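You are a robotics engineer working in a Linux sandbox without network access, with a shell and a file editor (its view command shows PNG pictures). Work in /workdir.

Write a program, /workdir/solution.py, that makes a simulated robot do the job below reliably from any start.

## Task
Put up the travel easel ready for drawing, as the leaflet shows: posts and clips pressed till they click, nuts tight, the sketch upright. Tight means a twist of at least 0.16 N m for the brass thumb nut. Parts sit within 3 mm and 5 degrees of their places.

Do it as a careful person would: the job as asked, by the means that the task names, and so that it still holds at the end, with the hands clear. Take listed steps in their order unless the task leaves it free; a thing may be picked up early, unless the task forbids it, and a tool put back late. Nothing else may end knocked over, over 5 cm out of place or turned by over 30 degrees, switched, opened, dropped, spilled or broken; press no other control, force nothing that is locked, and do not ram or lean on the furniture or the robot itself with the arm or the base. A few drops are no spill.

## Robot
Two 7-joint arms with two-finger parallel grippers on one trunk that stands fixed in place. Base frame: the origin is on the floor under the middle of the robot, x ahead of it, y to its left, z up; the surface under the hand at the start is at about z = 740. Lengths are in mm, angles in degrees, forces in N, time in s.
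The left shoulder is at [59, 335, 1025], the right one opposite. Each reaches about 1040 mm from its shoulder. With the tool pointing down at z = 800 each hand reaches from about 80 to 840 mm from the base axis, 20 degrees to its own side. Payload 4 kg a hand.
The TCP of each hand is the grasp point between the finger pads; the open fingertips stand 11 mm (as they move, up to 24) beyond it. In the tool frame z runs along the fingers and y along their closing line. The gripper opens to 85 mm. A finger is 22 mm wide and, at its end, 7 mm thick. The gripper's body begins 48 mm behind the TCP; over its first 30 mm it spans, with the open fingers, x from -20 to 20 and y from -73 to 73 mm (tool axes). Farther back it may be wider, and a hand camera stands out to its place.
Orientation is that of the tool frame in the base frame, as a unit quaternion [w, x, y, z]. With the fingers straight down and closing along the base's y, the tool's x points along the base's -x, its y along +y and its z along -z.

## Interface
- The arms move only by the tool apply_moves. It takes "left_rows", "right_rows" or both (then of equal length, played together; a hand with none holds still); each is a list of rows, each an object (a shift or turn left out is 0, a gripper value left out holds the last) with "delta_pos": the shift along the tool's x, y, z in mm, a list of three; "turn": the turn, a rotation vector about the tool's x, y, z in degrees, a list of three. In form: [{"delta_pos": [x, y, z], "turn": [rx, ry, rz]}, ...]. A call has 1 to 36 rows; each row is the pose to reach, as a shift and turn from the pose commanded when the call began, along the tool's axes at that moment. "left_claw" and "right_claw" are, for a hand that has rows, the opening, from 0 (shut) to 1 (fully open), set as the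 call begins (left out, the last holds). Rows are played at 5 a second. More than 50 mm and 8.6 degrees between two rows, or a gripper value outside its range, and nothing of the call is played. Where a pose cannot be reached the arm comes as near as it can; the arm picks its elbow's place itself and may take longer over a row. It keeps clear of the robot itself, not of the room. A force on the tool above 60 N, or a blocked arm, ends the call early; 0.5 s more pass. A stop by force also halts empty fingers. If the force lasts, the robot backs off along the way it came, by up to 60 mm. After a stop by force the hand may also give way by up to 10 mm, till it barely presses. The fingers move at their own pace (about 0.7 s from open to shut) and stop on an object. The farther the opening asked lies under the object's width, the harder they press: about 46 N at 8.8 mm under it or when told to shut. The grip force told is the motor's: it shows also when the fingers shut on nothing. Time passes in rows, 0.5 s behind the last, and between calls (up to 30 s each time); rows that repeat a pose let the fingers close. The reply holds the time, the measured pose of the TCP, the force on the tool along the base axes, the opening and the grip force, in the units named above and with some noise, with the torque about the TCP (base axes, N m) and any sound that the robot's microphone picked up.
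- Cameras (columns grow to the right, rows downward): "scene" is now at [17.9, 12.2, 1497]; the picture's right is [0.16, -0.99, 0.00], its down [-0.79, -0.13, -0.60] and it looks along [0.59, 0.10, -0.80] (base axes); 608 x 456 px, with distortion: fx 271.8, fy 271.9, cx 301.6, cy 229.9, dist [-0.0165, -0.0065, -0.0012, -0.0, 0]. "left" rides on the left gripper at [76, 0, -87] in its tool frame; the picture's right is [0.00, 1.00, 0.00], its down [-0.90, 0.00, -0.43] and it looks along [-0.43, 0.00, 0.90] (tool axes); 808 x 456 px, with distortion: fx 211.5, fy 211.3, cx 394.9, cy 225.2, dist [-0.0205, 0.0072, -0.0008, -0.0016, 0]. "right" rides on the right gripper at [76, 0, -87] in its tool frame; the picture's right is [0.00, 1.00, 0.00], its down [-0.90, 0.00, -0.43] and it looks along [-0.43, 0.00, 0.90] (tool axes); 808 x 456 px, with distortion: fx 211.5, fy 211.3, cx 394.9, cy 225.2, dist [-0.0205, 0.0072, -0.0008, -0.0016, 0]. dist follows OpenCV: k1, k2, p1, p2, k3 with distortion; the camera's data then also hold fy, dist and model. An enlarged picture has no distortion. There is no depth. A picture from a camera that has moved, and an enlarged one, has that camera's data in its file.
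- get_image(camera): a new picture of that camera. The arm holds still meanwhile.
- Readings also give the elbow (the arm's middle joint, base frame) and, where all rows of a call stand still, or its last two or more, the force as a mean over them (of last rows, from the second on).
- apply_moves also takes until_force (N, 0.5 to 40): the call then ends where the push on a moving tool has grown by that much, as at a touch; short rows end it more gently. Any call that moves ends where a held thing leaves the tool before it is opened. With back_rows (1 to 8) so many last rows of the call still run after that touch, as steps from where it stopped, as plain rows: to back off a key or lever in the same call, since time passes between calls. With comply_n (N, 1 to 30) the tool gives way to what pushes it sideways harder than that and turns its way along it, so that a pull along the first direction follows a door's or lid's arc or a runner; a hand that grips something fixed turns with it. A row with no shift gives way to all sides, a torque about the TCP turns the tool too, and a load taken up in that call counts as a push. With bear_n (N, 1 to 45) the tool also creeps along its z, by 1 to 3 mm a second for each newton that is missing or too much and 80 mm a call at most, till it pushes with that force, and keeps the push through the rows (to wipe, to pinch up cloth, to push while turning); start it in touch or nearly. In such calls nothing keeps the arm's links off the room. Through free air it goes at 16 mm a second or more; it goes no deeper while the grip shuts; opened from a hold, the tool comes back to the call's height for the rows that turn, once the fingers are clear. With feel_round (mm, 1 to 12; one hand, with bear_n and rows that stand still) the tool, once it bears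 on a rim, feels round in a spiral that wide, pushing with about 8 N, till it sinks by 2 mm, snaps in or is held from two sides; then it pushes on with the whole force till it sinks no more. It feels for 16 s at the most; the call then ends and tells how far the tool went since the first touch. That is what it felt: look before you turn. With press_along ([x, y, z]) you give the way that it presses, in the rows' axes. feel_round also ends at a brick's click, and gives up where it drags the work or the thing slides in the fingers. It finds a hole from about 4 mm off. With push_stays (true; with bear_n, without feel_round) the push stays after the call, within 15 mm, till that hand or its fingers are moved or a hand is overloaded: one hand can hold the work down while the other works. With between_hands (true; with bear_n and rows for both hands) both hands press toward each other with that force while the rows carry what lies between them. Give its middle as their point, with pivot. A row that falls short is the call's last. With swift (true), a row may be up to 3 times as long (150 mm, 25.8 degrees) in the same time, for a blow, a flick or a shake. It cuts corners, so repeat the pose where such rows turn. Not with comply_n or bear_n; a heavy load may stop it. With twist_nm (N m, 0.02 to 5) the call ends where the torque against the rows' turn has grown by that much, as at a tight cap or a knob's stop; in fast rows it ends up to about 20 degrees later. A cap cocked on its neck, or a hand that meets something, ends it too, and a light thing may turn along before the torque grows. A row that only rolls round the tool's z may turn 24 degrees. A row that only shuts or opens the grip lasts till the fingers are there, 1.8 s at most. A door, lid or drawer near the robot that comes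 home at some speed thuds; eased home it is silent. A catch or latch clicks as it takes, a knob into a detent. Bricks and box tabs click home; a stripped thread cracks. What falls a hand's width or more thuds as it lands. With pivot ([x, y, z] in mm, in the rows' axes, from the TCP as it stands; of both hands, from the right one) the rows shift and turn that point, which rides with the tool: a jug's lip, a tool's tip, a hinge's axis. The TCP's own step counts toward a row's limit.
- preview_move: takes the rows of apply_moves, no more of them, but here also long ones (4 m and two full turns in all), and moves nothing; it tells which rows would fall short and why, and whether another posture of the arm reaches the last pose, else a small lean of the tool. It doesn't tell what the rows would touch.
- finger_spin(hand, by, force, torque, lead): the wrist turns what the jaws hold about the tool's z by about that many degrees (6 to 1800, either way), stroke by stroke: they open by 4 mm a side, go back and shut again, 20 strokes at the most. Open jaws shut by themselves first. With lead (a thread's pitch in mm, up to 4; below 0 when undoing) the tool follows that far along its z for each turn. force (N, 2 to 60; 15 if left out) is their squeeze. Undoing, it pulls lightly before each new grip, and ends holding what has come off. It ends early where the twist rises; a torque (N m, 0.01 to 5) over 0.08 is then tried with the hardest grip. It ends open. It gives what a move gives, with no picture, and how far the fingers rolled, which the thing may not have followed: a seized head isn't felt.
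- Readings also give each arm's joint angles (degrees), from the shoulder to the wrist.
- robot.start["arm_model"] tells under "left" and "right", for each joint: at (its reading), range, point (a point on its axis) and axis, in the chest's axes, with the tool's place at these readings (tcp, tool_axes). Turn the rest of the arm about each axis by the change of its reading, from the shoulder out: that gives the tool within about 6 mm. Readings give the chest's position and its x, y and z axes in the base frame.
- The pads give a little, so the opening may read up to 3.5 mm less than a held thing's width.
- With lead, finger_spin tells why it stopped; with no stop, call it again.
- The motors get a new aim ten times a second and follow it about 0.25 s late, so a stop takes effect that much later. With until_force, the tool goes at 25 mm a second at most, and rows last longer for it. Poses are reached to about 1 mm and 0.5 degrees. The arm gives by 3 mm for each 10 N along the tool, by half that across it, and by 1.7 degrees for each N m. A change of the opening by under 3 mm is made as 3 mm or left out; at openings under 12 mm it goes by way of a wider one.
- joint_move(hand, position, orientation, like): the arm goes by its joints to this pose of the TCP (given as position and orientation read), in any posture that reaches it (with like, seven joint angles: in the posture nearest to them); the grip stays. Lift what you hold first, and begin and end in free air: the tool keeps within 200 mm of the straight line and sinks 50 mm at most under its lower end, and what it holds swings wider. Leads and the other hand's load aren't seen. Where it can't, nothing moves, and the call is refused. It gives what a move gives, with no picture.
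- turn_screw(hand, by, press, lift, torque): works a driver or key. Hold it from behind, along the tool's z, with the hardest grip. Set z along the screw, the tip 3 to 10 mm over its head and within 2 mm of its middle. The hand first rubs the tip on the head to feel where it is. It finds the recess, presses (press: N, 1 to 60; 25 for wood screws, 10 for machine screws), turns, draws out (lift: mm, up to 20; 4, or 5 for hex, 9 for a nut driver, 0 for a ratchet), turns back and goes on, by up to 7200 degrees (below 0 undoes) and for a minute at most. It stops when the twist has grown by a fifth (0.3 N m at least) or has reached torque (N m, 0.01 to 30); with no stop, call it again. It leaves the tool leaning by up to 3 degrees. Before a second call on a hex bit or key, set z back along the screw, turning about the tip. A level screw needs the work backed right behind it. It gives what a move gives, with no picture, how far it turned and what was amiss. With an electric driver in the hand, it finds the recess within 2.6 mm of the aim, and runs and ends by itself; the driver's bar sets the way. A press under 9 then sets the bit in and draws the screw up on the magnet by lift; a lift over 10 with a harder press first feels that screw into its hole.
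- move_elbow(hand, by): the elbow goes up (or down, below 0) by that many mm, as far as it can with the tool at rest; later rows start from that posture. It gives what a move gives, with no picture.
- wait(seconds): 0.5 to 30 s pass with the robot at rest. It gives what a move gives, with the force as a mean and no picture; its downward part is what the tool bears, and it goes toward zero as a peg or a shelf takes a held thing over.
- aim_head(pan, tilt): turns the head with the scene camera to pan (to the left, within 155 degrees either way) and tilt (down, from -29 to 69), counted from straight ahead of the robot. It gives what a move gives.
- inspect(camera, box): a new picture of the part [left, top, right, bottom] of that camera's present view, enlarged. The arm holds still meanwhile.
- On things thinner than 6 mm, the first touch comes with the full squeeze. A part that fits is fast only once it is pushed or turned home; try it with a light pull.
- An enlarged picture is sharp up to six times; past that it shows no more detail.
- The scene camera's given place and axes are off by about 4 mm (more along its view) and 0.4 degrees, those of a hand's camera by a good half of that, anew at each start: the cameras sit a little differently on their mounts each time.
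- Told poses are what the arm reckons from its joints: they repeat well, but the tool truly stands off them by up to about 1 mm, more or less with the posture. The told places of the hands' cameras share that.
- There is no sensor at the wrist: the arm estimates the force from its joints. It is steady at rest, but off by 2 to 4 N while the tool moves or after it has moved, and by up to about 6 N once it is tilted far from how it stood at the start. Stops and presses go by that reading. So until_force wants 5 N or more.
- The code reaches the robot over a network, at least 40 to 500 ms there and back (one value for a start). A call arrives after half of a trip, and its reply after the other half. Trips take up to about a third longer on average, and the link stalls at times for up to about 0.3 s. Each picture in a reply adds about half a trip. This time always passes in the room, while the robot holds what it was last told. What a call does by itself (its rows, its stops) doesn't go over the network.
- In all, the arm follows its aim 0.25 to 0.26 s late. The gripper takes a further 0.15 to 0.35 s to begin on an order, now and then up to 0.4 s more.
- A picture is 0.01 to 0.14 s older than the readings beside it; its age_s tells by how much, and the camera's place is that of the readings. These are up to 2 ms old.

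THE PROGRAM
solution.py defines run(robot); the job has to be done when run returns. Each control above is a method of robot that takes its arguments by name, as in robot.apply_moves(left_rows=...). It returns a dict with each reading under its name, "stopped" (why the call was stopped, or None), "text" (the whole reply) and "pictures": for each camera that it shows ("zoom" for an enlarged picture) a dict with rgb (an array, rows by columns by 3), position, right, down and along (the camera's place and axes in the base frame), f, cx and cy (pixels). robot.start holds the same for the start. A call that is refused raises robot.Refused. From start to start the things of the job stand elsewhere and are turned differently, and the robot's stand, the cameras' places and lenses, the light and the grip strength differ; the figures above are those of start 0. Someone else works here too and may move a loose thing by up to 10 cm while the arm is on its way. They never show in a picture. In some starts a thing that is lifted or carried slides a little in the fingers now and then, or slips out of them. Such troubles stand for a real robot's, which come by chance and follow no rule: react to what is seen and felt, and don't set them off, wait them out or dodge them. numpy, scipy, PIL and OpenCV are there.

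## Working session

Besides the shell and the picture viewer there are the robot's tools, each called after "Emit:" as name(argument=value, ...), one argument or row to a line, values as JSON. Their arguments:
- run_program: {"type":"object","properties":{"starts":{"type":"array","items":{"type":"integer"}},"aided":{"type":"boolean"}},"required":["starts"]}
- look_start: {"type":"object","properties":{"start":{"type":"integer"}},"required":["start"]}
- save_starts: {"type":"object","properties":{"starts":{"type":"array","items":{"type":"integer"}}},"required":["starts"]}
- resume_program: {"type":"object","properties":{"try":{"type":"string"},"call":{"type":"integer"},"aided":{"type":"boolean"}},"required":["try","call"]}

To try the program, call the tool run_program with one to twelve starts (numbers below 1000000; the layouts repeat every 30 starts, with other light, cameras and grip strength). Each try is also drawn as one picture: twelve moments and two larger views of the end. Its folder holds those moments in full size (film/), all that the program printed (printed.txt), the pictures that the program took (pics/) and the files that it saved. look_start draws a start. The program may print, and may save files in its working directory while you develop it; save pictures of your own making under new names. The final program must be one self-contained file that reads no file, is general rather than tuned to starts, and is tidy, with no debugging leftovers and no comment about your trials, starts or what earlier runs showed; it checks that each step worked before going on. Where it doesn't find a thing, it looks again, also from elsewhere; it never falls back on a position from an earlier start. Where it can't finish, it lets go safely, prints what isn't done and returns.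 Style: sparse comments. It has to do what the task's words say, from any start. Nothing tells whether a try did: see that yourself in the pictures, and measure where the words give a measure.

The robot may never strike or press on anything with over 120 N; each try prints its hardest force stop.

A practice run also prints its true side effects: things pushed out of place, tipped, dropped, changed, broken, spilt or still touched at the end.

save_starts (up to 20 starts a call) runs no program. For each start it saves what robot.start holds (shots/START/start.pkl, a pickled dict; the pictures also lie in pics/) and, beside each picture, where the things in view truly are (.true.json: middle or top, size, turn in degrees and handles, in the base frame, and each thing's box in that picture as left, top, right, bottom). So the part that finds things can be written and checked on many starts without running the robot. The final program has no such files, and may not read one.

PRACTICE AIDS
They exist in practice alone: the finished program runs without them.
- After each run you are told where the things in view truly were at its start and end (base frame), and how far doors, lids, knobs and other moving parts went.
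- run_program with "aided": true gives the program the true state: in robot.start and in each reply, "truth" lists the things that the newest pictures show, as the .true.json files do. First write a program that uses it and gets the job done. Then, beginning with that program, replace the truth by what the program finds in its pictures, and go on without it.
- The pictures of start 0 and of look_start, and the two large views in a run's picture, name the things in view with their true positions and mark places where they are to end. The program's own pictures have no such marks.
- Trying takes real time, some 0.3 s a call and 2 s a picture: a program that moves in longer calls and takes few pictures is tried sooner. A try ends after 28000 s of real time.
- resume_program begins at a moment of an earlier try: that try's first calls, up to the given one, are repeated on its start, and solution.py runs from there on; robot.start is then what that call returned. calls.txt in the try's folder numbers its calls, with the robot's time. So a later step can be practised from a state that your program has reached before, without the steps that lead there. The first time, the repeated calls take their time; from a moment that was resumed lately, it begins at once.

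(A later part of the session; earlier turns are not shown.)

```bash
cd /workdir/dev && cat b_models.py
```

```text
# ---------------------------------------------------------------- the parts
# The easel's frame lies on the table between the four sockets: x to the right, y to the back.

SLOPE = 25.0
DECK = 22.0
POST_X, POST_Y = 115.0, 68.0
SHORT_RISE = 30.0
TALL_RISE = SHORT_RISE + 2 * POST_Y * np.tan(np.radians(SLOPE))
COLLAR = 30.0
RAMP = shift(z=DECK + (SHORT_RISE + TALL_RISE) / 2) @ turn(X, SLOPE)
STUD_Y, ARM_THICK, LEDGE_THICK = -67.3, 15.0, 18.0
FACE = RAMP @ shift(0, STUD_Y + 20, ARM_THICK)
NOTCH_X, NOTCH_Y = 65.0, 150.0


def post_shape(rise, collar):
    top = shift(z=rise) @ turn(X, SLOPE)
    lean = np.tan(np.radians(SLOPE))
    neck = [(x, y, rise + y * lean - 2.4) for x in (-10, 10) for y in (-10, 10)]
    crown = carry(top, box((-8.5, 8.5), (-9.5, 9.5), (0,)))
    solids = [(np.vstack([square(10, 0), neck, crown]), 'wood'),
              (np.vstack([square(7, 0), square(7, -13.4), square(5, -16.1)]), 'wood'),
              (carry(top, lathe((4.04, 0), (4.04, 8.5), (2.3, 10.2), n=16)), 'pale')]
    if collar:
        solids.append((box((-13, 13), (-10, 10), (0, COLLAR)), 'wood'))
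    return Shape(solids, step=0.8)


def base_shape():
    solids = [(box((x - 13, x + 13), (-90, 90), (3, DECK)), 'wood') for x in (-POST_X, POST_X)]
    solids += [(box((-102, 102), (y - 8.8, y + 8.8), (7, 17)), 'wood') for y in (-72, 72)]
    solids += [(box((x - 1, x + 1), (-70, 70), (0, 3)), None) for x in (-POST_X, POST_X)]
    solids.append((box((128, 200), (-90, 16), (3, DECK)), 'wood'))
    rims = [oblong((x - 7.3, x + 7.3), (y - 7.3, y + 7.3), DECK)
            for x in (-POST_X, POST_X) for y in (-POST_Y, POST_Y)]
    rims += [oblong((169.4, 184.6), (-35.6, 5.6), DECK), circle(15.3, DECK, (177, -66))]
    return Shape(solids, [(rim, Z) for rim in rims], step=1.5)


def rail_shape():
    rims = [(oblong((x - 10.7, x + 10.7), (-10.7, 10.7), z), side * Z)
            for x in (-POST_X, POST_X) for z, side in ((0, -1), (12, 1))]
    return Shape([(box((-133, 133), (-17, 17), (0, 12)), 'wood')], rims)


def arm_shape():
    solids = [(box((-10, 10), (-91, 97), (0, ARM_THICK)), 'wood'),
              (lathe((3, ARM_THICK), (3, 43.2), (2.3, 44), at=(0, STUD_Y), n=12), 'brass')]
    return Shape(solids, [(circle(4.6, 0, (0, y)), -Z) for y in (-75, 75)])


def ledge_shape():
    solids = [(box((-140, 140), (-22, 20), (0, LEDGE_THICK)), 'wood'),
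              (box((-98, 98), (-22, -17), (LEDGE_THICK, 25)), 'wood')]
    return Shape(solids, [(circle(3.8, z, (x, 0)), side * Z)
                          for x in (-POST_X, POST_X) for z, side in ((0, -1), (LEDGE_THICK, 1))])


def board_shape():
    solids = [(box((-140, 140), (0, NOTCH_Y), (0, 6)), 'pale')]
    for low, high in (((-140, -85.5), (-140, -89)), ((-44.5, 44.5), (-41, 41)), ((85.5, 140), (89, 140))):
        solids.append((np.vstack([box(low, (NOTCH_Y,), (0, 6)), box(high, (157,), (0, 6))]), 'pale'))
    solids += [(box((x - 5, x + 5), (27, 116), (-8, 0)), 'wood') for x in (-98.5, 98.5)]
    return Shape(solids, step=2.0)


def clip_shape():
    solids = [(box((-20, 20), (0, 1.6), (-9.5, 9.5)), 'black')]
    for side in (-1, 1):
        wall = [(0, 7.9), (0, 9.5), (-19.2, 7.9), (-19.2, 9.5)]
        flare = [(-19.2, 7.9), (-19.2, 9.5), (-24.8, 10.5), (-24.8, 12.1)]
        solids += [(prism(np.multiply(part, (1, side)), (-20, 20)), 'black') for part in (wall, flare)]
    return Shape(solids, step=0.8)


def pencil_shape():
    along = turn(Y, 90) @ turn(Z, 30)
    return Shape([(carry(along, lathe((4, -86), (4, 68), n=6)), 'green'),
                  (carry(along, lathe((3.5, 68), (1, 82), n=12)), 'pale'),
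                  (carry(along, lathe((1, 82), (0.3, 86), n=6)), None)])


def holder_shape():
    rims = [(oblong((x - 7.6, x + 7.6), (-7.6, 7.6), 20), Z) for x in (-72, -24, 24, 72)]
    return Shape([(box((-96, 96), (-22, 22), (0, 20)), 'pale')], rims, step=1.5)


SHAPES = {
    'base': base_shape(),
    'tall post': post_shape(TALL_RISE, True),
    'short post': post_shape(SHORT_RISE, False),
    'rail': rail_shape(),
    'arm': arm_shape(),
    'ledge': ledge_shape(),
    'nut': Shape([(lathe((11.2, 3), (11.8, 3.6), (11.8, 12.4), (11.2, 13)), 'brass'),
                  (lathe((7, 0), (7, 3)), 'brass')],
                 [(circle(3.3, 0), -Z), (circle(3.3, 13), Z)], step=0.8),
    'board': board_shape(),
    'pad': Shape([(box((-105, 105), (0, 148), (0, 9)), 'white')], step=2.0),
    'clip': clip_shape(),
    'bottle': Shape([(lathe((13, 0), (14.5, 2), (14.5, 27)), None),
                     (lathe((14.5, 27), (14.5, 38), (12, 43), (8, 45.7)), 'black'),
                     (lathe((10.1, 45.7), (10.1, 58), (5, 60)), 'white'),
                     (lathe((5, 60), (3, 72), n=12), 'white')], step=1.0),
    'eraser': Shape([(np.vstack([box((-7, 7), (-19, 19), (1, 25)), box((-6, 6), (-20, 20), (1, 25)),
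                                box((-6, 6), (-19, 19), (0, 26))]), 'blue')], step=0.8),
    'pencil': pencil_shape(),
    'holder': holder_shape(),
    'cradle': Shape([(box((x - 5, x + 5), (-15, 15), (0, 17)), 'pale') for x in (-45, 45)]
                    + [(box((-40, 40), (-15, 15), (0, 3)), 'pale')]),
    'rack': Shape([(box((-75, 75), (-76, 16), (0, 6)), None)]
                  + [(box((-75, 75), (y - 3, y + 3), (6, 28)), 'pale') for y in (-65, 5)], step=3),
    'leaflet': Shape([(carry(turn(X, 60), box((-210, 210), (0, 300), (0, 3))), 'white')], step=4),
}
UPRIGHT = turn(X, 90)
RIDERS = {
    'rack': [('board', shift(z=6) @ UPRIGHT), ('pad', shift(0, -51, 6) @ UPRIGHT)],
    'holder': [('tall post', shift(x, 0, 20)) for x in (-24, 24)],
    'cradle': [('pencil', shift(4, 0, 15.7))],
}


MOUNT = frame((75.6, 0, -86), (-0.9027, 0, -0.4303), (-0.4303, 0, 0.9027))


def fingertip(width):
    """How far the fingertips stand beyond the TCP at this opening."""
    return np.sqrt(57.13 ** 2 - (min(width, 85) / 2 - 4.93) ** 2) - 32.4


def open_pads():
    """The edges of the open finger pads that the hand's camera sees free of the linkage."""
    tip = fingertip(85)
    arc = [(6 + 5 * np.cos(a), tip - 5 + 5 * np.sin(a)) for a in np.radians([0, 22.5, 45, 67.5, 90])]
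    outline = [(x * side, z) for x, z in [(11, tip - 30), *arc] for side in (-1, 1)]
    pads = Shape([([(x, side * y, z) for x, z in outline for y in (42.7, 49.3)], 'black')
                  for side in (-1, 1)], step=0.5)
    x, _, z = pads.edges[:, :3].T
    pads.edges = pads.edges[(z > tip - 9) | (x < -10.9) & (z > tip - 29)]
    return pads


@functools.cache
def gripper(width, cameras=True):
    """The gripper at an opening, with the wrist and what stands out from it, in the tool's frame."""
    tip, gap = fingertip(width), width / 2
    arc = [(6 + 5 * np.cos(a), tip - 5 + 5 * np.sin(a)) for a in np.radians([0, 45, 90])]
    pad = [(x * side, y, z) for x, z in [(11, tip - 38), *arc] for side in (-1, 1) for y in (gap, gap + 6.6)]
    finger = prism([(gap + 6, tip - 5), (gap + 10, tip - 10), (gap + 15, tip - 32), (gap + 6, tip - 38)], (-8, 8))
    knuckle = prism([(gap + 6, tip - 38), (gap + 15, tip - 30), (gap + 30, tip - 47), (gap + 31, tip - 55),
                     (62 + width / 14, -66 - width / 4), (30, -95)], (-14, 14))
    link = prism([(gap + 3, tip - 42), (gap + 13, tip - 42), (20, -80), (6, -72)], (-20, 20))
    solids = [np.multiply(part, (1, side, 1)) for part in (pad, finger, knuckle, link) for side in (-1, 1)]
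    solids.append(np.vstack([box((-22, 22), (-38, 38), (-56,)), lathe((45, -100), (47, -360), n=8)]))
    if cameras:
        solids += [box((-60, -30), (-22, 22), (-128, -82)), box((40, 95), (-17, 17), (-118, -80)),
                   box((0, 84), (-47, 47), (-165, -130))]
    return Shape([(solid, 'black') for solid in solids])


# ---------------------------------------------------------------- how the parts are held

def yaws(count):
    return [turn(Z, 360 * k / count) for k in range(count)]


class Grips:
    """Tool poses in a part's frame, each with the width between the pads and a cost."""

    def __init__(self, points, spans, bites, leans=60, toward=-Z, rolls=(np.eye(4),)):
        """spans: closing line and width; bites: how far the fingertips go past the point."""
        rows = []
        for point, (line, width), lean, bite, side, roll in itertools.product(
                points, spans, range(-leans, leans + 1, 15), bites, (1, -1), rolls):
            z = carry(turn(line, lean), toward)
            rows.append((roll @ frame(point + z * (bite - fingertip(width)), side * line, z), width, abs(lean),
                         0.15 * (bites[0] - bite) + 0.02 * np.linalg.norm(np.subtract(point, points[0]))))
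        self.poses, self.widths, self.leans, self.costs = map(np.array, zip(*rows))


def round_spans(width):
    return [(T[:3, 0], width) for T in yaws(12)[:6]]


PENCIL_ROLLS = [turn(X, roll) for roll in (0, -30, 30, -60, 60)]
GRIPS = {
    'tall post': Grips([(0, 0, 64)], [(X, 20), (Y, 20)], (11, 6, 3), 135),
    'short post': Grips([(0, 0, 15)], [(X, 20), (Y, 20)], (9, 6, 3), 135),
    'rail': Grips([(x, 0, 6) for x in (0, -28, 28)], [(Y, 34)], (4.3, 2.6, 0.5), 45),
    'arm': Grips([(0, y, 7.5) for y in (0, -25, 25)], [(X, 20)], (5.5, 4, 2, 0), 45),
    'ledge': Grips([(x, -1, 9) for x in (0, -36, 36)], [(Y, 42)], (7, 5, 3), 45),
    'nut': Grips([(0, 0, 8)], round_spans(23.6), (5.5, 2.5, 0.5), 45),
    'board': Grips([(0, 135, 3)], [(Z, 6)], (4,), 45, -Y),
    'pad': Grips([(0, 126, 4.5)], [(Z, 9)], (4,), 45, -Y),
    'clip': Grips([(0, 2.5, 8), (0, 2.5, -8)], [(X, 40)], (7.5,), 90, -Y),
    'eraser': Grips([(0, 0, 21)], [(X, 14), (Y, 40)], (5, 3, 0), 45),
    'bottle': Grips([(0, 0, 32)], round_spans(29), (7, 3), 60),
    'pencil': Grips([(x, 0, 0) for x in (0, -20, 20)], [(Y, 7)], (3, 1.5), 30, rolls=PENCIL_ROLLS),
}
# Turns that leave a part as it is, and turns that leave it much alike from afar.
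SAME = {'rail': yaws(2), 'nut': yaws(12), 'bottle': yaws(12), 'eraser': yaws(2),
        'clip': [np.eye(4), turn(Y, 180)], 'pencil': PENCIL_ROLLS}
ALIKE = {'tall post': yaws(4), 'short post': yaws(4) + [turn(X, 180) @ T for T in yaws(4)],
         'arm': yaws(2), 'ledge': yaws(2), 'pencil': yaws(2), 'cradle': yaws(2)}
```

```bash
cd /workdir/dev && cat e_robot.py
```

```text
# ---------------------------------------------------------------- the arms

UPPER_ARM, FOREARM, WRIST = 420.8, 314.3, 309.5
DOWN = turn(Y, 180)
HOVER = 70.0


class Rig:
    """The robot's calls and its latest readings."""

    def __init__(self, robot):
        self.robot, self.last = robot, robot.start
        self.lenses = robot.start['pictures']
        self.greys = {name: table_grey(picture) for name, picture in self.lenses.items()}
        self.clicks = 0

    def call(self, method, **arguments):
        try:
            reply = getattr(self.robot, method)(**arguments)
        except self.robot.Refused as refusal:
            raise Trouble(f'{method} was refused: {refusal}')
        if 'left_position' in reply:
            self.last = reply
        self.clicks += any('heard' in line and ('snap' in line or 'click' in line) for line in reply['text'].splitlines())
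        return reply

    def enlarge(self, camera, middle, zoom):
        size = np.array(self.lenses[camera]['rgb'].shape[1::-1])
        half = size / 2 / np.clip(zoom, 1.01, 6)
        middle = np.clip(middle, half, size - half)
        corners = np.r_[middle - half, middle + half].round().astype(int)
        return self.call('inspect', camera=camera, box=corners.tolist())['pictures']['zoom']


class Hand:
    def __init__(self, rig, name):
        self.rig, self.name = rig, name
        self.side = 1 if name == 'left' else -1
        self.shoulder = np.add(rig.last['chest position'], (59, 335.3 * self.side, 0))
        self.home = pose((290, 680 * self.side, 1010), Z * (180 + 30 * self.side)) @ DOWN
        self.mount = MOUNT
        self.thing = self.held = None
        self.idle_force = np.zeros(3)

    def reading(self, name):
        return self.rig.last[f'{self.name}_{name}']

    @property
    def pose(self):
        w, x, y, z = self.reading('orientation')
        return pose(self.reading('position'), Rotation.from_quat([x, y, z, w]).as_rotvec(degrees=True))

    @property
    def width(self):
        return self.reading('width')

    def posture(self, T):
        """Stretch of the arm, bend of the wrist and roll of the last joint at tool poses."""
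        z = T[..., :3, 2]
        line = T[..., :3, 3] - WRIST * z - self.shoulder
        stretch, way = np.linalg.norm(line, axis=-1, keepdims=True), unit(line)
        along = (UPPER_ARM ** 2 - FOREARM ** 2 + stretch ** 2) / (2 * stretch)
        elbow = way * along + unit(Z - way * way[..., 2:]) * np.sqrt(np.maximum(UPPER_ARM ** 2 - along ** 2, 0))
        axis = np.cross(line - elbow, z)
        roll = np.degrees(np.arctan2((axis * T[..., :3, 0]).sum(-1), -(axis * T[..., :3, 1]).sum(-1)))
        return stretch[..., 0], angle(line - elbow, z), -roll * self.side

    def strain(self, T):
        """A cost that grows toward the arm's limits and is infinite beyond them."""
        stretch, bend, roll = self.posture(T)
        wrist = T[..., :3, 3] - WRIST * T[..., :3, 2]
        trunk = np.hypot(np.maximum(wrist[..., 0], 0), np.maximum(np.abs(wrist[..., 1]) - 330, 0))
        shares = np.array([ramp(stretch, 680, 727), ramp(stretch, 380, 290), ramp(trunk, 250, 150),
                           ramp(bend, 95, 112), 0.7 * ramp(bend, 25, 5), ramp(np.abs(roll), 125, 168)])
        return np.where(shares.max(0) < 1, 2 * (shares ** 2).sum(0), np.inf)

    def within_reach(self, T):
        """The pose, drawn level toward the shoulder as far as the arm's length demands."""
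        line = T[:3, 3] - WRIST * T[:3, 2] - self.shoulder
        out = np.hypot(*line[:2])
        allowed = np.clip(out, *np.sqrt(np.maximum(np.square([290, 727]) - line[2] ** 2, 0)))
        return moved(T, np.r_[line[:2], 0] * (allowed / out - 1))

    def rows(self, poses):
        rows, back, last = [], inv(self.pose), np.zeros(3)
        for T in poses:
            short = rotvec(back @ T)
            last = min(short, short - 360 * unit(short), key=lambda way: np.linalg.norm(way - last))
            rows.append({'delta_pos': (back @ T)[:3, 3].tolist(), 'turn': last.tolist()})
        return rows

    def reaches(self, poses):
        rows = self.rows(poses[::-(len(poses) // 36 + 1)][::-1])
        return 'short' not in self.rig.call('preview_move', **{f'{self.name}_rows': rows})['text']

    def move(self, poses, width=None, **how):
        """One call through the poses."""
        if width is not None:
            how[f'{self.name}_claw'] = float(np.clip(width / 85, 0, 1))
        return self.rig.call('apply_moves', **{f'{self.name}_rows': self.rows(poses)}, **how)

    def follow(self, poses, width=None):
        """Goes through the poses in free air."""
        for start in range(0, len(poses), 20):
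            part = poses[start:start + 20]
            stopped = self.move(part + part[-1:], width)['stopped']
            if not stopped and 2.5 < apart(self.pose, part[-1])[0] < 30:
                stopped = self.move(blend(self.pose, part[-1], 10) + part[-1:])['stopped']
            self.idle_force = np.array(self.reading('wrist_force'))
            distance, twist = apart(self.pose, part[-1])
            if stopped or distance > 8 or twist > 4:
                raise Trouble(f'the {self.name} hand stopped short: {stopped}')

    def line(self, T, width=None, step=30):
        self.follow(blend(self.pose, T, step), width)

    def feel(self, T, force, slow=0):
        """Goes straight to T, slowly at both ends, or till it meets this force; gives what is left."""
        start = self.pose
        length = np.linalg.norm(T[:3, 3] - start[:3, 3])
        marks = [0]
        while marks[-1] < length:
            gentle = marks[-1] < slow or marks[-1] > length - 10
            marks.append(min(marks[-1] + (1.5 if gentle else max(4, length / 18)), length))
        poses = []
        for mark in marks[1:] + marks[-1:]:
            poses.append(start @ pose(rotvec=rotvec(inv(start) @ T) * min(mark / 8, mark / length + 0.5, 1)))
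            poses[-1][:3, 3] += (T[:3, 3] - start[:3, 3]) * mark / length
        self.move(poses, until_force=force)
        return (T[:3, 3] - self.pose[:3, 3]) @ unit(T[:3, 3] - start[:3, 3])

    def press(self, way, force, **how):
        """Pushes along a direction with this force, and keeps the push; gives how far it went."""
        start = self.pose
        self.move([start] * 6, bear_n=float(np.clip(force - self.idle_force @ way, 1, 45)),
                  press_along=(way @ start[:3, :3]).tolist(), **how)
        return (self.pose - start)[:3, 3] @ way

    def withdraw(self):
        self.line(self.within_reach(self.pose @ shift(z=-HOVER)), step=15)

    def raise_elbow(self):
        if abs(self.reading('joint angles')[2]) > 25:
            self.rig.call('move_elbow', hand=self.name, by=250)

    def untangle(self):
        """Rises clear of the table and goes home by the joints, into the usual posture."""
        self.move(blend(self.pose, self.within_reach(moved(self.pose, Z * max(1020 - self.pose[2, 3], 1))), 30))
        if self.pose[2, 3] > 960:
            x, y, z, w = Rotation.from_matrix(self.home[:3, :3]).as_quat()
            self.rig.call('joint_move', hand=self.name, position=self.home[:3, 3].tolist(),
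                          orientation=[w, x, y, z], like=[-56, 18, 0, 92, 0, 70, 26])

    def jaws(self, width):
        return self.move([self.pose], width)

    def look(self, points):
        """An enlarged picture of the points."""
        place, lens = self.pose @ self.mount, self.rig.lenses[self.name]
        size = np.array(lens['rgb'].shape[1::-1])
        seen = carry(inv(place), points)
        uv = np.clip(lens['f'] * seen[:, :2] / np.maximum(seen[:, 2:], 1) + (lens['cx'], lens['cy']), 0, size)
        picture = self.rig.enlarge(self.name, (uv.min(0) + uv.max(0)) / 2, (size / (np.ptp(uv, axis=0) + 16)).min())
        view = View(picture, place, self.rig.greys[self.name])
        view.blockers = [(gripper(round(self.width), False), self.pose, 1.5)]
        return view

    def calibrate(self):
        """Finds how the camera sits on the hand from the open fingers in its picture."""
        pads = open_pads()
        view = self.look(carry(self.pose, np.vstack([pads.corners, pads.corners + 15 * Z])))
        view.place, view.blockers, T = MOUNT, [], np.eye(4)
        for reach in (7, 1.5):
            fit = Fit(pads, T, [view], give=(4, 4, 4, 0.25, 0.25, 0.25), axes=MOUNT, reach=reach)
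            T = fit.pose
        self.mount = inv(T) @ MOUNT
        return fit.support > 0.7
```

```bash
cd /workdir/dev && cat c_vision.py d_search.py
```

```text
# ---------------------------------------------------------------- seeing

def ramp(x, low, high):
    return np.clip((x - low) / (high - low), 0, 1)


class View:
    """An enlarged picture, with its camera's pose and the colour of the table top in it."""

    def __init__(self, picture, place, grey):
        self.place, self.f = place, picture['f']
        self.centre = np.array([picture['cx'], picture['cy']])
        self.size = np.array(picture['rgb'].shape[1::-1])
        self.image = cv2.GaussianBlur(picture['rgb'].astype(np.float32), (0, 0), 0.8) / np.float32(grey)
        self.blockers = []

    def project(self, points):
        c = (points - self.place[:3, 3]) @ self.place[:3, :3]
        depth = np.maximum(c[..., 2], 1)
        return self.centre + self.f * c[..., :2] / depth[..., None], depth

    def inside(self, uv, rim=3):
        return ((uv > rim) & (uv < self.size - 1 - rim)).all(-1)

    def rays(self, uv):
        return np.c_[(uv - self.centre) / self.f, np.ones(len(uv))] @ self.place[:3, :3].T

    @staticmethod
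    def read(image, uv):
        flat = np.float32(uv).reshape(-1, 2)
        grid = np.resize(flat, (len(flat) // 1000 + 1, 1000, 2))
        values = cv2.remap(image, grid, None, cv2.INTER_LINEAR, borderMode=cv2.BORDER_REPLICATE)
        return values.reshape(-1, *image.shape[2:])[:len(flat)].reshape(*uv.shape[:-1], *image.shape[2:])

    def tints(self):
        """For each tint, how much every pixel looks like it."""
        r, g, b = np.moveaxis(np.log(self.image + 0.04), 2, 0)
        red, yellow = r - g, g - b
        light = self.image.mean(2)
        warm = ramp(red + yellow, 0.12, 0.26) * ramp(light, 0.1, 0.2)
        ruddy = red - 0.68 * yellow
        plain = ramp(np.abs(red) + np.abs(yellow), 0.3, 0.18)
        return {
            'wood': warm * ramp(ruddy, -0.05, 0.02),
            'pale': warm * ramp(ruddy, 0.08, 0.01) * ramp(yellow, 0.95, 0.7),
            'brass': ramp(yellow - 1.3 * np.abs(red), 0.2, 0.4) * ramp(yellow, 0.45, 0.65),
            'blue': ramp(-red - yellow, 0.25, 0.45) * ramp(-yellow, 0.05, 0.15),
            'green': ramp(-red, 0.15, 0.3) * ramp(yellow, -0.05, 0.05),
            'black': ramp(self.image.max(2), 0.55, 0.42),
            'white': plain * ramp(light, 0.6, 1.5),
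            'clutter': 1 - plain * ramp(light, 0.3, 0.42) * ramp(light, 1.5, 1.3),
        }

    def grain(self):
        """The edges in the picture, as vectors of up to unit length at twice their angle."""
        scale = 8 * (self.image.mean(2, keepdims=True) + 0.35)
        u, v = (cv2.Sobel(self.image, -1, *order) / scale for order in ((1, 0), (0, 1)))
        u, v = (1.6 * change - 0.6 * change.mean(2, keepdims=True) for change in (u, v))
        return np.dstack([(u * u - v * v).sum(2), (2 * u * v).sum(2)]) / ((u * u + v * v).sum(2, keepdims=True) + 1e-3)

    def seen(self, points, things):
        """Which points lie in the picture and behind none of the things (shape, pose, swell)."""
        free = self.inside(self.project(points)[0])
        eye = self.place[:3, 3]
        rays = unit(points - eye)
        for shape, T, swell in [*things, *self.blockers]:
            to = carry(T, shape.middle) - eye
            near = free & (to @ to - (rays @ to) ** 2 < (shape.radius + 5) ** 2)
            if near.any():
                back = inv(T)
                free[near] = ~shape.hides(carry(back, eye), carry(back, points[near]), swell)
        return free


def camera_pose(picture):
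    return frame(picture['position'], picture['down'], picture['along'])


def table_grey(picture):
    """The commonest colour on the table top."""
    view = View(picture, camera_pose(picture), (1, 1, 1))
    uv = view.project(box(range(320, 800, 16), range(-450, 500, 16), (TABLE,)))[0]
    colours = view.read(view.image, uv[view.inside(uv)]) + 1
    logs = np.log(colours)
    traits = np.c_[np.diff(logs) / 0.05, logs[:, 1] / 0.2]
    likeness = np.exp(-((traits[:, None] - traits) ** 2).sum(2))
    alike = colours[likeness[likeness.sum(1).argmax()] > 0.1]
    return alike.mean(0) * np.percentile(alike[:, 1], 70) / alike[:, 1].mean()


def stitch(pictures):
    """One picture from enlarged ones that a camera took from the same place."""
    f = pictures[0]['f']
    spans = np.array([[(np.array(corner) - (p['cx'], p['cy'])) * f / p['f']
                       for corner in ((0, 0), p['rgb'].shape[1::-1])] for p in pictures])
    low, high = spans.min((0, 1)), spans.max((0, 1))
    rgb = np.zeros((*(high - low).astype(int)[::-1], 3), np.uint8)
    for p, span in zip(pictures, spans):
        cv2.warpAffine(p['rgb'], np.c_[np.eye(2) * f / p['f'], span[0] - low], rgb.shape[1::-1], rgb,
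                       borderMode=cv2.BORDER_TRANSPARENT)
    return dict(pictures[0], rgb=rgb, cx=-low[0], cy=-low[1])


def visible_edges(view, shape, T, others):
    """Edge points that the view shows: rows of shape.edges, and which of them are outline."""
    rows = shape.edges
    to_eye = unit(carry(inv(T), view.place[:3, 3]) - rows[:, :3])
    first, second = (to_eye * rows[:, 6:9]).sum(1), (to_eye * rows[:, 9:12]).sum(1)
    rim = rows[:, 12] < 0
    outline = ~rim & (first * second < 0)
    crease = ~rim & (np.minimum(first, second) > 0.12) & ((rows[:, 6:9] * rows[:, 9:12]).sum(1) < 0.5)
    keep = np.flatnonzero(outline | crease | rim & (first > 0.15))
    keep = keep[view.inside(view.project(carry(T, rows[keep, :3]))[0])]
    length = np.cumsum(np.linalg.norm(np.cross(to_eye[keep], rows[keep, 3:6]), axis=1)) * min(700 / (len(keep) + 1), 1)
    keep = keep[np.diff(np.floor(length), prepend=-1) > 0]
    keep = keep[view.seen(carry(T, rows[keep, :3]), [(shape, T, -0.15), *others])]
    inward = np.where((first < second)[:, None], -rows[:, 6:9], -rows[:, 9:12])
    return rows[keep], outline[keep], inward[keep]


def find_edges(view, shape, T, others, reach):
    """Looks across each visible edge for its trace in the picture, up to reach mm away.

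    Gives the points, the planes through the camera in which they are seen, their weights,
    the size of a pixel there, and whether they are outline.
    """
    rows, outline, inward = visible_edges(view, shape, T, others)
    if len(rows) < 4:
        return np.zeros((0, 3)), np.zeros((0, 4)), *np.zeros((3, 0))
    points = carry(T, rows[:, :3])
    uv, depth = view.project(points)
    along = unit(view.project(points + rows[:, 3:6] @ T[:3, :3].T)[0] - uv)
    across = along[:, ::-1] * [1, -1]
    across[((view.project(points + inward @ T[:3, :3].T)[0] - uv) * across).sum(1) > 0] *= -1
    span = np.clip(reach * view.f / depth, 3.0, 45)
    k = np.arange(-int(span.max()) - 3, int(span.max()) + 4)
    line = uv[:, None] + k[:, None] * across[:, None]
    colour = sum(view.read(view.image, line + side * along[:, None]) for side in (-1.5, 0, 1.5)) / 3
    change = np.gradient(colour, axis=1)
    light = change.mean(2, keepdims=True)
    contrast = np.sqrt(light[..., 0] ** 2 + 2.5 * ((change - light) ** 2).sum(2))
    strength = contrast / (colour.mean(2) + 0.35)
    own = np.zeros_like(contrast)
    for solid in np.unique(rows[outline, 12]).astype(int):
        if shape.tints[solid]:
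            mine = outline & (rows[:, 12] == solid)
            own[mine] = view.read(view.tints[shape.tints[solid]], line[mine])
    leaving = np.clip(np.roll(own, 3, 1) - np.roll(own, -3, 1), 0, 1)
    peak = (contrast >= np.roll(contrast, 1, 1)) & (contrast > np.roll(contrast, -1, 1))
    peak &= (strength > 0.012) & (np.abs(k) <= span[:, None])
    merit = peak * np.sqrt(np.minimum(strength, 0.08)) * (1 + 2.5 * leaving) * np.exp(-(k / span[:, None]) ** 2)
    n, best = np.arange(len(rows)), merit.argmax(1).clip(1, len(k) - 2)
    before, at, after = (contrast[n, best + d] for d in (-1, 0, 1))
    offset = k[best] + np.clip(0.5 * (before - after) / np.minimum(before - 2 * at + after, -1e-9), -0.5, 0.5)
    trace = uv + offset[:, None] * across
    normal = unit(np.cross(view.rays(trace), view.rays(trace + across[:, ::-1] * [1, -1])))
    weight = (merit.max(1) > 0) * np.where(outline | (rows[:, 12] < 0), 1.0, 0.35)
    return rows[:, :3], np.c_[normal, -normal @ view.place[:3, 3]], weight, depth / view.f, outline


def sweep(view, shape, T, others, spans, axes, count=3):
    """The poses round T at which the view's edges run most like the shape's; spans as a fit's give."""
    rows = visible_edges(view, shape, T, others)[0]
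    if len(rows) < 8:
        return []
    rows = rows[::len(rows) // 160 + 1]
    points = carry(T, rows[:, :3])
    uv, depth = view.project(points)
    u, v = unit(view.project(points + rows[:, 3:6] @ T[:3, :3].T)[0] - uv).T
    points = carry(inv(axes), points)
    steps = np.repeat([1.5, np.degrees(1.5 / np.linalg.norm(points - points.mean(0), axis=1).max())], 3)
    counts = np.minimum(np.round(np.divide(spans, steps)), [14, 14, 14, 6, 6, 6]).astype(int)
    cells = np.array(list(itertools.product(*(range(-n, n + 1) for n in counts))))
    changes = cells * np.divide(spans, np.maximum(counts, 1))
    turns = Rotation.from_rotvec(changes[:, 3:], degrees=True).as_matrix()
    placed = carry(axes, points @ turns.transpose(0, 2, 1) + changes[:, None, :3])
    grain = cv2.GaussianBlur(view.grain, (0, 0), max(0.8 * view.f / np.median(depth), 0.8))
    scores = np.maximum((view.read(grain, view.project(placed)[0]) * np.c_[v * v - u * u, -2 * u * v]).sum(2), 0)
    scores, poses = np.sqrt(scores + 0.02).mean(1), []
    for _ in range(count):
        best = scores.argmax()
        poses.append(axes @ pose(changes[best, :3], changes[best, 3:]) @ inv(axes) @ T)
        scores[np.abs(cells - cells[best])[:, :3].max(1) < 3] = 0
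    return poses


class Fit:
    """A pose fitted to edges: support is the share of them that was found where it should be."""

    def __init__(self, shape, T, views, others=(), give=(5, 5, 5, 5, 5, 5), axes=None, reach=3.0):
        """give: how far the pose may shift along and turn about the axes (a pose; else the room's).

        A seventh unknown lets the outline swell or shrink a little, as blur makes it do.
        """
        axes = shift(*carry(T, shape.middle)) if axes is None else axes
        others = [(s, at, 0.6) for s, at in others]
        start, change = T, np.zeros(7)
        self.support = 0.0
        for search in (reach, reach * 0.7, max(reach * 0.4, 1.5), 1.2, 0.9):
            found = [find_edges(view, shape, T, others, search) for view in views]
            points, planes, weight, pixel, outline = (np.concatenate(column) for column in zip(*found))
            if np.count_nonzero(weight) < 8:
                break
            normals = planes[:, :3] @ axes[:3, :3]
            for _ in range(5):
                placed = carry(T, points)
                miss = (placed * planes[:, :3]).sum(1) + planes[:, 3] + change[6] * outline
                scale = np.hypot(search * 0.3, pixel * 0.7)
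                trust = weight / (1 + (miss / scale) ** 2) ** 2 / (0.25 ** 2 + pixel ** 2) * min(40 / weight.sum(), 1)
                J = np.c_[normals, np.radians(np.cross(carry(inv(axes), placed), normals)), outline]
                prior = np.diag(1 / np.square([*give, 0.12]))
                change -= np.linalg.solve(J.T * trust @ J + prior, J.T @ (trust * miss) + prior @ change)
                T = axes @ pose(change[:3], change[3:6]) @ inv(axes) @ start
            close = (weight > 0) & (np.abs(miss) < np.hypot(0.4, 1.2 * pixel))
            counts = np.where(weight == 0.35, 0.35, 1)
            facing = counts[:, None] * (planes[:, :3] @ T[:3, :3]) ** 4
            weakest = ((close @ facing + 1) / (facing.sum(0) + 1)).min()
            self.support = 0.6 * (close @ counts) / counts.sum() + 0.4 * weakest
        self.pose, self.change = T, change[:6]; self.swell = change[6]
        self.tint = tint_match(shape, T, views, others)
        self.score = self.support * self.tint
        self.good = self.support > 0.55 and self.tint > 0.3


def tint_match(shape, T, views, others):
    """The share of the shape's visible surface that has its tint."""
    rows, hits = shape.skin(max(2.0, round(shape.radius / 25))), []
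    points = carry(T, rows[:, :3])
    for view in views:
        facing = np.flatnonzero((unit(view.place[:3, 3] - points) * (rows[:, 3:6] @ T[:3, :3].T)).sum(1) > 0.3)
        facing = facing[::len(facing) // 400 + 1]
        facing = facing[view.seen(points[facing], [(shape, T, -0.15), *others])]
        for solid in np.unique(rows[facing, 6]).astype(int):
            if shape.tints[solid]:
                uv = view.project(points[facing[rows[facing, 6] == solid]])[0]
                hits.append(view.read(view.tints[shape.tints[solid]], uv))
    return float(np.concatenate(hits).mean()) if hits else 0.0


def paint(canvas, outlines, value=1):
    for points in outlines:
        hull = cv2.convexHull(np.float32(np.clip(points, -1e4, 1e4)))
        cv2.fillConvexPoly(canvas, np.int32(hull * 8), value, shift=3)


def unexplained(view, things):
    """The view's tints, less what the known things (shape, pose) cover."""
    known = np.zeros(view.image.shape[:2], np.uint8)
    for shape, T, *_ in [*things, *view.blockers]:
        for solid in shape.solids:
            uv, depth = view.project(carry(T, solid))
            if depth.min() > 5:
                paint(known, [uv])
    known = cv2.dilate(known, np.ones((3, 3)))
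    return {name: tint * (1 - known) for name, tint in view.tints.items()}


class Search:
    """Slides and turns the outline of a shape, lying as in rest, over the tints of a view."""

    def __init__(self, view, tints, shape, rest):
        self.view, self.tints, self.shape, self.rest = view, tints, shape, rest
        self.names = sorted(set(shape.tints) - {None})
        self.foreign = 'white' if self.names == ['white'] else 'clutter'
        corners = carry(rest, shape.corners)
        self.height, self.width = np.ptp(corners[:, 2]), np.hypot(*corners[:, :2].T).max()
        self.level = TABLE + corners[:, 2].min() + self.height / 2

    def stencil(self, T, origin, pixel, half):
        """Weights on the level through origin: for each tint inside the outline, for clutter round it."""
        eye = self.view.place[:3, 3]
        rays = [carry(T, solid) - eye for solid in self.shape.solids]
        labels = np.zeros((2 * half + 1, 2 * half + 1), np.uint8)
        for k in np.argsort([-np.linalg.norm(r.sum(0)) / len(r) for r in rays]):
            shadow = eye + rays[k] * (origin[2] - eye[2]) / rays[k][:, 2:] - origin
            tint = self.shape.tints[k]
            paint(labels, [shadow[:, :2] / pixel + half], self.names.index(tint) + 1 if tint else 9)
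        layers = [np.float32(labels == k + 1) for k in range(len(self.names))]
        area = max(sum(layer.sum() for layer in layers), 1)
        ring = np.float32(cv2.dilate(labels, np.ones((5, 5))) > 0) - (labels > 0)
        return [layer / area for layer in layers] + [ring * -0.7 / max(ring.sum(), 1)]

    def scan(self, x, y, cell, pixel, yaws):
        """The peaks (score, x, y, yaw) within cell pixels of a spot."""
        origin, eye = np.array([x, y, self.level]), self.view.place[:3, 3]
        slant = min(np.hypot(*(origin - eye)[:2]) / (eye[2] - self.level), 2)
        half = int((self.width * 1.15 + self.height * slant / 1.6) / pixel) + 3
        steps = np.arange(-cell - half, cell + half + 1) * pixel
        uv = np.float32(self.view.project(origin + np.dstack(np.meshgrid(steps, steps, 0)))[0])
        maps = [cv2.remap(self.tints[name], uv, None, cv2.INTER_LINEAR) for name in self.names + [self.foreign]]
        best, best_yaw = np.zeros((2, 2 * cell + 1, 2 * cell + 1))
        for yaw in yaws:
            weights = self.stencil(pose((x, y, TABLE), Z * yaw) @ self.rest, origin, pixel, half)
            if any(w.sum() > 0.15 and m.sum() < 0.25 * np.count_nonzero(w) for m, w in zip(maps, weights)):
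                break
            score = sum(cv2.matchTemplate(m, w, cv2.TM_CCORR) for m, w in zip(maps, weights))
            best_yaw[score > best] = yaw
            best = np.maximum(best, score)
        return [(best[r, c], x + (c - cell) * pixel, y + (r - cell) * pixel, best_yaw[r, c])
                for r, c in np.argwhere((best > 0.1) & (best == cv2.dilate(best, np.ones((7, 7)))))]

    def best(self, area, headings=(0, 360), count=4):
        """The likeliest poses, with their scores, in an area given by its x and y limits."""
        pixel = np.clip(self.shape.radius / 20, 2.2, 10)
        cell = int(np.clip(9000 / self.height, 16 * pixel + 70, 300) / pixel / 2)
        yaw_step = 120 * pixel / self.width
        yaws = np.arange(*headings, yaw_step)
        spots = itertools.product(*(np.arange(low, high, 2 * cell * pixel) + cell * pixel for low, high in area))
        peaks = sorted((peak for x, y in spots for peak in self.scan(x, y, cell, pixel, yaws)), reverse=True)
        found = []
        for _, x, y, yaw in peaks[:count + 2]:
            finer = self.scan(x, y, 9, pixel / 2.5, yaw + np.linspace(-1, 1, 9) * yaw_step)
            found += sorted(finer)[-1:]
        return [(score, pose((x, y, TABLE), Z * yaw) @ self.rest) for score, x, y, yaw in sorted(found)[::-1][:count]]
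```

```bash
cd /workdir/dev && cat f_table.py g_plan.py
```

```text
# ---------------------------------------------------------------- what is on the table

KIT = ('base', 'leaflet', 'rack', 'holder', 'cradle', 'ledge', 'rail', 'arm', 'arm', 'bottle', 'eraser',
       'nut', 'nut', 'short post', 'short post', 'clip', 'clip')
AREA = ((170, 900), (-660, 740))
LEVEL = (5, 5, 0.05, 0.05, 0.05, 5)
NEARLY_LEVEL = (5, 5, 0.6, 0.25, 0.25, 5)


class Thing:
    def __init__(self, kind, carrier=None, slot=None):
        self.kind, self.shape = kind, SHAPES[kind]
        self.carrier, self.slot = carrier, slot
        self.pose = self.last = None
        self.lying = carrier is None

    def corners(self, margin=0):
        return carry(self.pose, self.shape.corners + margin * unit(self.shape.corners - self.shape.middle))

    def cloud(self):
        return carry(self.pose, self.shape.skin(int(np.clip(self.shape.radius / 30, 3, 8)))[:, :3])


def laid(shape, T):
    """The pose nearest to T in which the shape rests on the table."""
    rest = max(shape.rests, key=lambda rest: rest[2, :3] @ T[2, :3])
    middle = shift(*carry(T, shape.middle))
    T = middle @ pose(rotvec=swing(T[:3, :3] @ rest[2, :3], Z)) @ inv(middle) @ T
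    return moved(T, -Z * headroom(shape, T))


def usual_rest(kind):
    """How a thing of this kind is laid out."""
    T = {'short post': turn(Y, 90), 'clip': UPRIGHT}.get(kind)
    return np.eye(4) if T is None else moved(T, -Z * carry(T, SHAPES[kind].corners)[:, 2].min())


def wide_fit(shape, T, view, others, give, spans=None, axes=None, reach=3.0):
    """The fit from T, or a clearly better one from farther round it."""
    axes = shift(*carry(T, shape.middle)) if axes is None else axes
    best = Fit(shape, T, [view], others, give, axes, reach)
    if spans and best.support < 0.9:
        for start in sweep(view, shape, T, [(s, at, 0.6) for s, at in others], spans, axes):
            fit = Fit(shape, start, [view], others, give, moved(axes, carry(start @ inv(T), axes[:3, 3]) - axes[:3, 3]), 2)
            best = fit if fit.score > best.score + 0.03 else best
    return best


def best_fit(kind, shape, T, view, others, give=LEVEL, spans=None, reach=3.0, lying=False):
    """The best of the fits from T and from the poses that look much like it."""
    middle = shift(*shape.middle)
    starts = [T @ middle @ alike @ inv(middle) for alike in ALIKE.get(kind, [np.eye(4)])]
    fits = [wide_fit(shape, laid(shape, T) if lying else T, view, others, give, spans, reach=reach) for T in starts]
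    return max(fits, key=lambda fit: fit.score + 0.01 * (fit is fits[0]))


class Table:
    """The easel, the parts that are still loose and the things that they stand in."""

    def __init__(self):
        self.things = []
        for kind in KIT:
            thing = Thing(kind)
            self.things += [thing] + [Thing(rider, thing, slot) for rider, slot in RIDERS.get(kind, ())]
        self.easel = self.things[0]
        self.members = [(self.easel.shape, np.eye(4))]
        self.seen_spots = []

    def known(self, *but):
        return [thing for thing in self.things if thing.pose is not None and thing not in but]

    def others(self, *but):
        return [(thing.shape, thing.pose) for thing in self.known(*but)]

    def attach(self, thing, place):
        self.things.remove(thing)
        self.members.append((thing.shape, place))
        self.easel.shape = Shape.union(self.members)

    def riders(self, thing):
        return [rider for rider in self.things if rider.carrier is thing]

    def forget(self, thing):
        thing = thing.carrier or thing
        for member in [thing] + self.riders(thing):
            if member.pose is not None:
                member.last, member.pose = member.pose, None

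    def find(self, thing, view, area=AREA, any_way=False):
        """Looks for a thing, with what rides in it, where it last was and among what is unexplained."""
        riders, shape, others = self.riders(thing), thing.shape, self.others()
        if riders:
            shape = Shape.union([(shape, np.eye(4))] + [(rider.shape, rider.slot) for rider in riders])
        part = thing.kind in GRIPS
        give, best, merit = LEVEL if part else (6, 6, 1.5, 0.3, 0.3, 6), None, 0.88
        if thing.last is not None and not any_way:
            fit = wide_fit(shape, thing.last, view, others, give, (8, 8, 0, 0, 0, 5))
            best = fit if fit.good else None
        if best is None:
            tints = unexplained(view, others)
            headings = (-130, -50) if thing.kind == 'leaflet' else (0, 360)
            rests = shape.rests if any_way else [usual_rest(thing.kind)]
            found = sorted((item for rest in rests for item in Search(view, tints, shape, rest).best(area, headings)),
                           key=lambda item: -item[0])
            for score, T in found[:6]:
                if score > max(0.35, found[0][0] - 0.2):
                    fit = best_fit(thing.kind, shape, T, view, others, give, None, 3 + shape.radius / 40, part)
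                    if fit.support > 0.4 and fit.score > 0.28 and score + fit.score > merit:
                        best, merit, thing.lying = fit, score + fit.score, True
        if best:
            thing.pose = best.pose
            self.seen_spots.append(carry(best.pose, shape.middle)[:2])
            for rider in riders:
                rider.pose = best.pose @ rider.slot
            for rider in riders:
                rider.pose = best_fit(rider.kind, rider.shape, rider.pose, view, self.others(rider), reach=2).pose

    def refit(self, view):
        for thing in self.known(self.easel):
            if thing.kind in GRIPS and thing.lying:
                thing.pose = laid(thing.shape, thing.pose)
            else:
                thing.pose = frame(np.r_[thing.pose[:2, 3], TABLE], np.cross(Z, thing.pose[:3, 0]), Z)
            if thing.carrier:
                slot = thing.carrier.pose @ thing.slot
                thing.pose = slot @ turn(Z, 90 * round(heading((inv(slot) @ thing.pose)[:3, 0]) / 90))
            thing.pose = Fit(thing.shape, thing.pose, [view], self.others(thing), LEVEL, reach=5).pose

    def review(self, view):
        """Forgets the things that the view shows to be gone."""
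        for thing in self.known():
            if thing.pose is not None and (thing.kind in GRIPS or thing is self.easel):
                others = self.others(thing)
                points = carry(thing.pose, thing.shape.edges[::10, :3])
                if view.seen(points, [(shape, T, 1) for shape, T in others]).mean() > 0.6:
                    fit = Fit(thing.shape, thing.pose, [view], others, LEVEL, reach=4)
                    if fit.score < 0.28 or fit.support < 0.4:
                        self.forget(thing)

    def find_lost(self, view, area=AREA):
        for any_way in (False, True):
            for thing in self.things:
                if thing.pose is None and thing.carrier is None and (thing.kind in GRIPS or not any_way):
                    self.find(thing, view, area, any_way)

    def lacks(self, kind):
        """The things that are needed for a part of this kind and have not been found."""
        parts = [thing for thing in self.things if thing.kind == kind]
        if any(part.pose is not None for part in parts):
            parts = []
        return [thing for thing in [self.easel] + parts if thing.pose is None]

    def free_spots(self, radius, count=10):
        """Spots with room round them between the things, spread over the table's middle."""
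        cloud = cKDTree(np.vstack([thing.cloud() for thing in self.known()])[::5, :2])
        hull = ConvexHull(self.seen_spots).equations
        spots = box(range(260, 720, 15), range(-380, 400, 15), (TABLE,))
        spots = spots[(spots[:, :2] @ hull[:, :2].T + hull[:, 2]).max(1) < 0]
        room = cloud.query(spots[:, :2])[0]
        merit = np.minimum(room, radius + 50) - 0.1 * np.hypot(spots[:, 0] - 450, spots[:, 1])
        chosen = []
        for k in np.argsort(-merit):
            if room[k] > 25 and len(chosen) < count and all(np.linalg.norm(spots[k] - spot) > 70 for spot in chosen):
                chosen.append(spots[k])
        return chosen


def gap(shape, T, cloud):
    """The least distance, up to 40 mm, from a shape at T to a cloud of points."""
    points = carry(inv(T), cloud)
    points = points[((points > shape.corners.min(0) - 40) & (points < shape.corners.max(0) + 40)).all(1)]
    return min(shape.depth(points).min(), 40) if len(points) else 40


def headroom(shape, T):
    """How far the shape's lowest corner stands over the table."""
    return (T[..., 2, :3] @ shape.corners.T).min(-1) + T[..., 2, 3] - TABLE


# ---------------------------------------------------------------- choosing grips and ways

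SPARE, GAP, SEATED = 10.0, 14.0, 2.8


class Seat:
    """A place for a part on the easel.

    The part goes in by depth, against the direction out, and is let go at the pose release.
    Where the hand has more to do after that, it must also reach its grip on the pose sequel.
    """

    def __init__(self, name, kind, place, depth, out=None, release=None, sequel=None):
        self.name, self.kind, self.place, self.depth, self.sequel = name, kind, place, depth, sequel
        self.out = place[:3, 2] if out is None else out
        self.release = place if release is None else release

    def turned(self, T):
        return Seat(self.name, self.kind, self.place @ T, self.depth, self.out, self.release @ T, self.sequel)


POSTS = [Seat(f'the {side} {kind}', kind, shift(x, y, DECK), 16)
         for kind, y in (('tall post', POST_Y), ('short post', -POST_Y))
         for side, x in (('left', -POST_X), ('right', POST_X))]
GENTLE, ROUND, SHEETS = ('eraser', 'bottle'), ('nut', 'bottle'), ('board', 'pad')


def steady(kind, rest):
    """Whether a part may be left lying so between two grips."""
    up = rest[2, :3]
    if 'post' in kind:
        return abs(up[2]) < 0.5
    if kind == 'clip':
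        return abs(up[0]) < 0.5 and up[1] > -0.5
    return up[2] > 0.99 and kind not in SHEETS


class Surroundings:
    """The room that a hand has while it handles a thing."""

    def __init__(self, table, thing=None):
        sure = [other for other in table.known(thing) if other is table.easel or thing and other is thing.carrier]
        self.sure, self.rough = (np.vstack([np.zeros((1, 3))] + [other.cloud() for other in group])
                                 for group in (sure, table.known(thing, *sure)))
        self.all = np.vstack([self.sure, self.rough])

    def room(self, shape, T):
        return min(gap(shape, T, self.all), headroom(shape, T))

    def grip_cost(self, T, width):
        """What it costs to close on something at T; infinite where the hand would hit something."""
        shape = gripper(round(width + SPARE))
        T = T @ shift(z=fingertip(width) - fingertip(width + SPARE))
        if headroom(shape, T) < 1.2 or gap(shape, T, self.sure) < 0.8:
            return np.inf
        near = min(gap(shape, T, self.rough), self.room(gripper(85), T @ shift(z=-HOVER)))
        return np.inf if near < 1.5 else 5 * ramp(near, 10, 1.5) ** 2


def pose_cost(hand, T, lift):
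    """What the arm's reach and the camera's view cost at tool poses, hovering and lifted too."""
    lifted = T.copy()
    lifted[..., :3, 3] += lift
    strain = np.maximum.reduce([hand.strain(T), hand.strain(T @ shift(z=-HOVER)), hand.strain(lifted)])
    tilt, slant = angle(T[..., :3, 2], -Z), angle(T[..., :3, :3] @ MOUNT[:3, 2], -Z)
    return np.where(tilt > 66, np.inf, strain + (tilt / 55) ** 2 + 2.5 * ramp(slant, 45, 80) ** 2)


class Plan:
    """The cheapest chain of grips that takes a thing to a goal, set down on the way if need be.

    Stops are (pose, lift, toll, seat); the goals have no toll. Room is checked only for the
    grips that a chain uses, and the search is repeated till a whole chain has passed.
    """

    def __init__(self, hands, table, thing, stops, failed, square=False):
        self.hands, self.thing, self.grips = hands, thing, GRIPS[thing.kind]
        self.around = Surroundings(table, thing)
        self.stops = [(thing.pose, Z * 35, np.inf, None)] + stops
        poses, lifts, self.tolls = (np.array(column) for column in list(zip(*self.stops))[:3])
        self.tools = poses[:, None] @ self.grips.poses
        free = headroom(gripper(round(self.grips.widths.max())), self.tools) > 1.2
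        self.costs = np.full((len(poses), len(hands), len(self.grips.poses)), np.inf)
        for k, hand in enumerate(hands):
            lift = np.broadcast_to(lifts[:, None], (*free.shape, 3))[free]
            self.costs[:, k][free] = pose_cost(hand, self.tools[free], lift)
            for stop, (*_, seat) in enumerate(self.stops):
                if seat and seat.sequel is not None:
                    self.costs[stop, k] += hand.strain(table.easel.pose @ seat.sequel @ self.grips.poses)
            for other, grip in failed:
                self.costs[:, k] += 1.5 * (other is hand) * (np.abs(self.grips.poses - grip)[:, :3, :3].max((1, 2)) < 0.1)
        sights = inv(self.grips.poses @ MOUNT)[:, 1:3] @ np.c_[thing.shape.corners, np.ones(len(thing.shape.corners))].T
        self.costs += self.grips.costs / 2 + 0.8 * (sights.sum(1).min(1) < 0)
        if square:
            self.costs[np.ix_(self.tolls == 0, range(len(hands)), self.grips.leans > 0)] = np.inf
        self.checked = set()
        self.cost, self.legs = self.cheapest()
        while not all([self.passes(stop, grip) for *ends, _, grip in self.legs for stop in ends]):
            self.cost, self.legs = self.cheapest()

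    def cheapest(self):
        costs = self.costs.reshape(len(self.stops), -1)
        to_go, rounds = np.where(self.tolls == 0, 0, np.inf), []
        for _ in range(3):
            setting = costs + (to_go + self.tolls)[:, None]
            taking = costs + setting.min(0)
            rounds.append((taking, setting))
            to_go = np.where(self.tolls == 0, 0, taking.min(1))
        stop, legs = 0, []
        while self.tolls[stop] > 0 and np.isfinite(to_go[0]):
            taking, setting = rounds.pop()
            option = taking[stop].argmin()
            legs.append((stop, setting[:, option].argmin(), *divmod(option, len(self.grips.poses))))
            stop = legs[-1][1]
        return to_go[0], legs

    def passes(self, stop, grip):
        """Adds the cost of the room at a grip, once; true if that changed nothing."""
        if (stop, grip) in self.checked:
            return True
        if stop not in self.checked:
            self.checked.add(stop)
            T, _, toll, seat = self.stops[stop]
            if stop and seat is None and gap(self.thing.shape, T, self.around.all) < 20:
                self.costs[stop] = np.inf
                return False
        self.checked.add((stop, grip))
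        width = self.grips.widths[grip]
        if gap(gripper(round(width + SPARE)), self.grips.poses[grip], self.thing.shape.skin(4)[:, :3]) < 2.5:
            self.costs[:, :, grip] = np.inf
            return False
        cost = self.around.grip_cost(self.tools[stop, grip], width)
        self.costs[stop, :, grip] += cost
        return cost == 0


def ways(hand, goal, around, shapes):
    """Paths to a goal that keep the shapes (each with its pose in the hand) clear, the lowest first."""
    start = hand.pose
    for level in np.arange(min(start[2, 3], goal[2, 3]), 1200, 22):
        up, over = (hand.within_reach(moved(T, Z * max(level - T[2, 3], 0))) for T in (start, goal))
        options = []
        for laps in (0, 1, -1):
            across = [hand.within_reach(T) for T in blend(up, over, 40, laps=laps)]
            rolls = np.unwrap(hand.posture(np.array([start] + across))[2], period=360)
            rolls += 360 * round((hand.reading('joint angles')[6] - rolls[0]) / 360)
            options.append((abs(rolls[-1]), across))
        across = min(options, key=lambda option: option[0])[1]
        checks = [T for A, B in zip([up] + across, across) for T in blend(A, B, 22, 5)]
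        if all(around.room(shape, T @ held) > 18 for T in checks for shape, held in shapes):
            yield [T for A, B in zip([start, up] + across, [up] + across + [goal]) for T in blend(A, B, 42, 8.3)
                   if max(apart(A, B)) > 0.3] + [goal]
```

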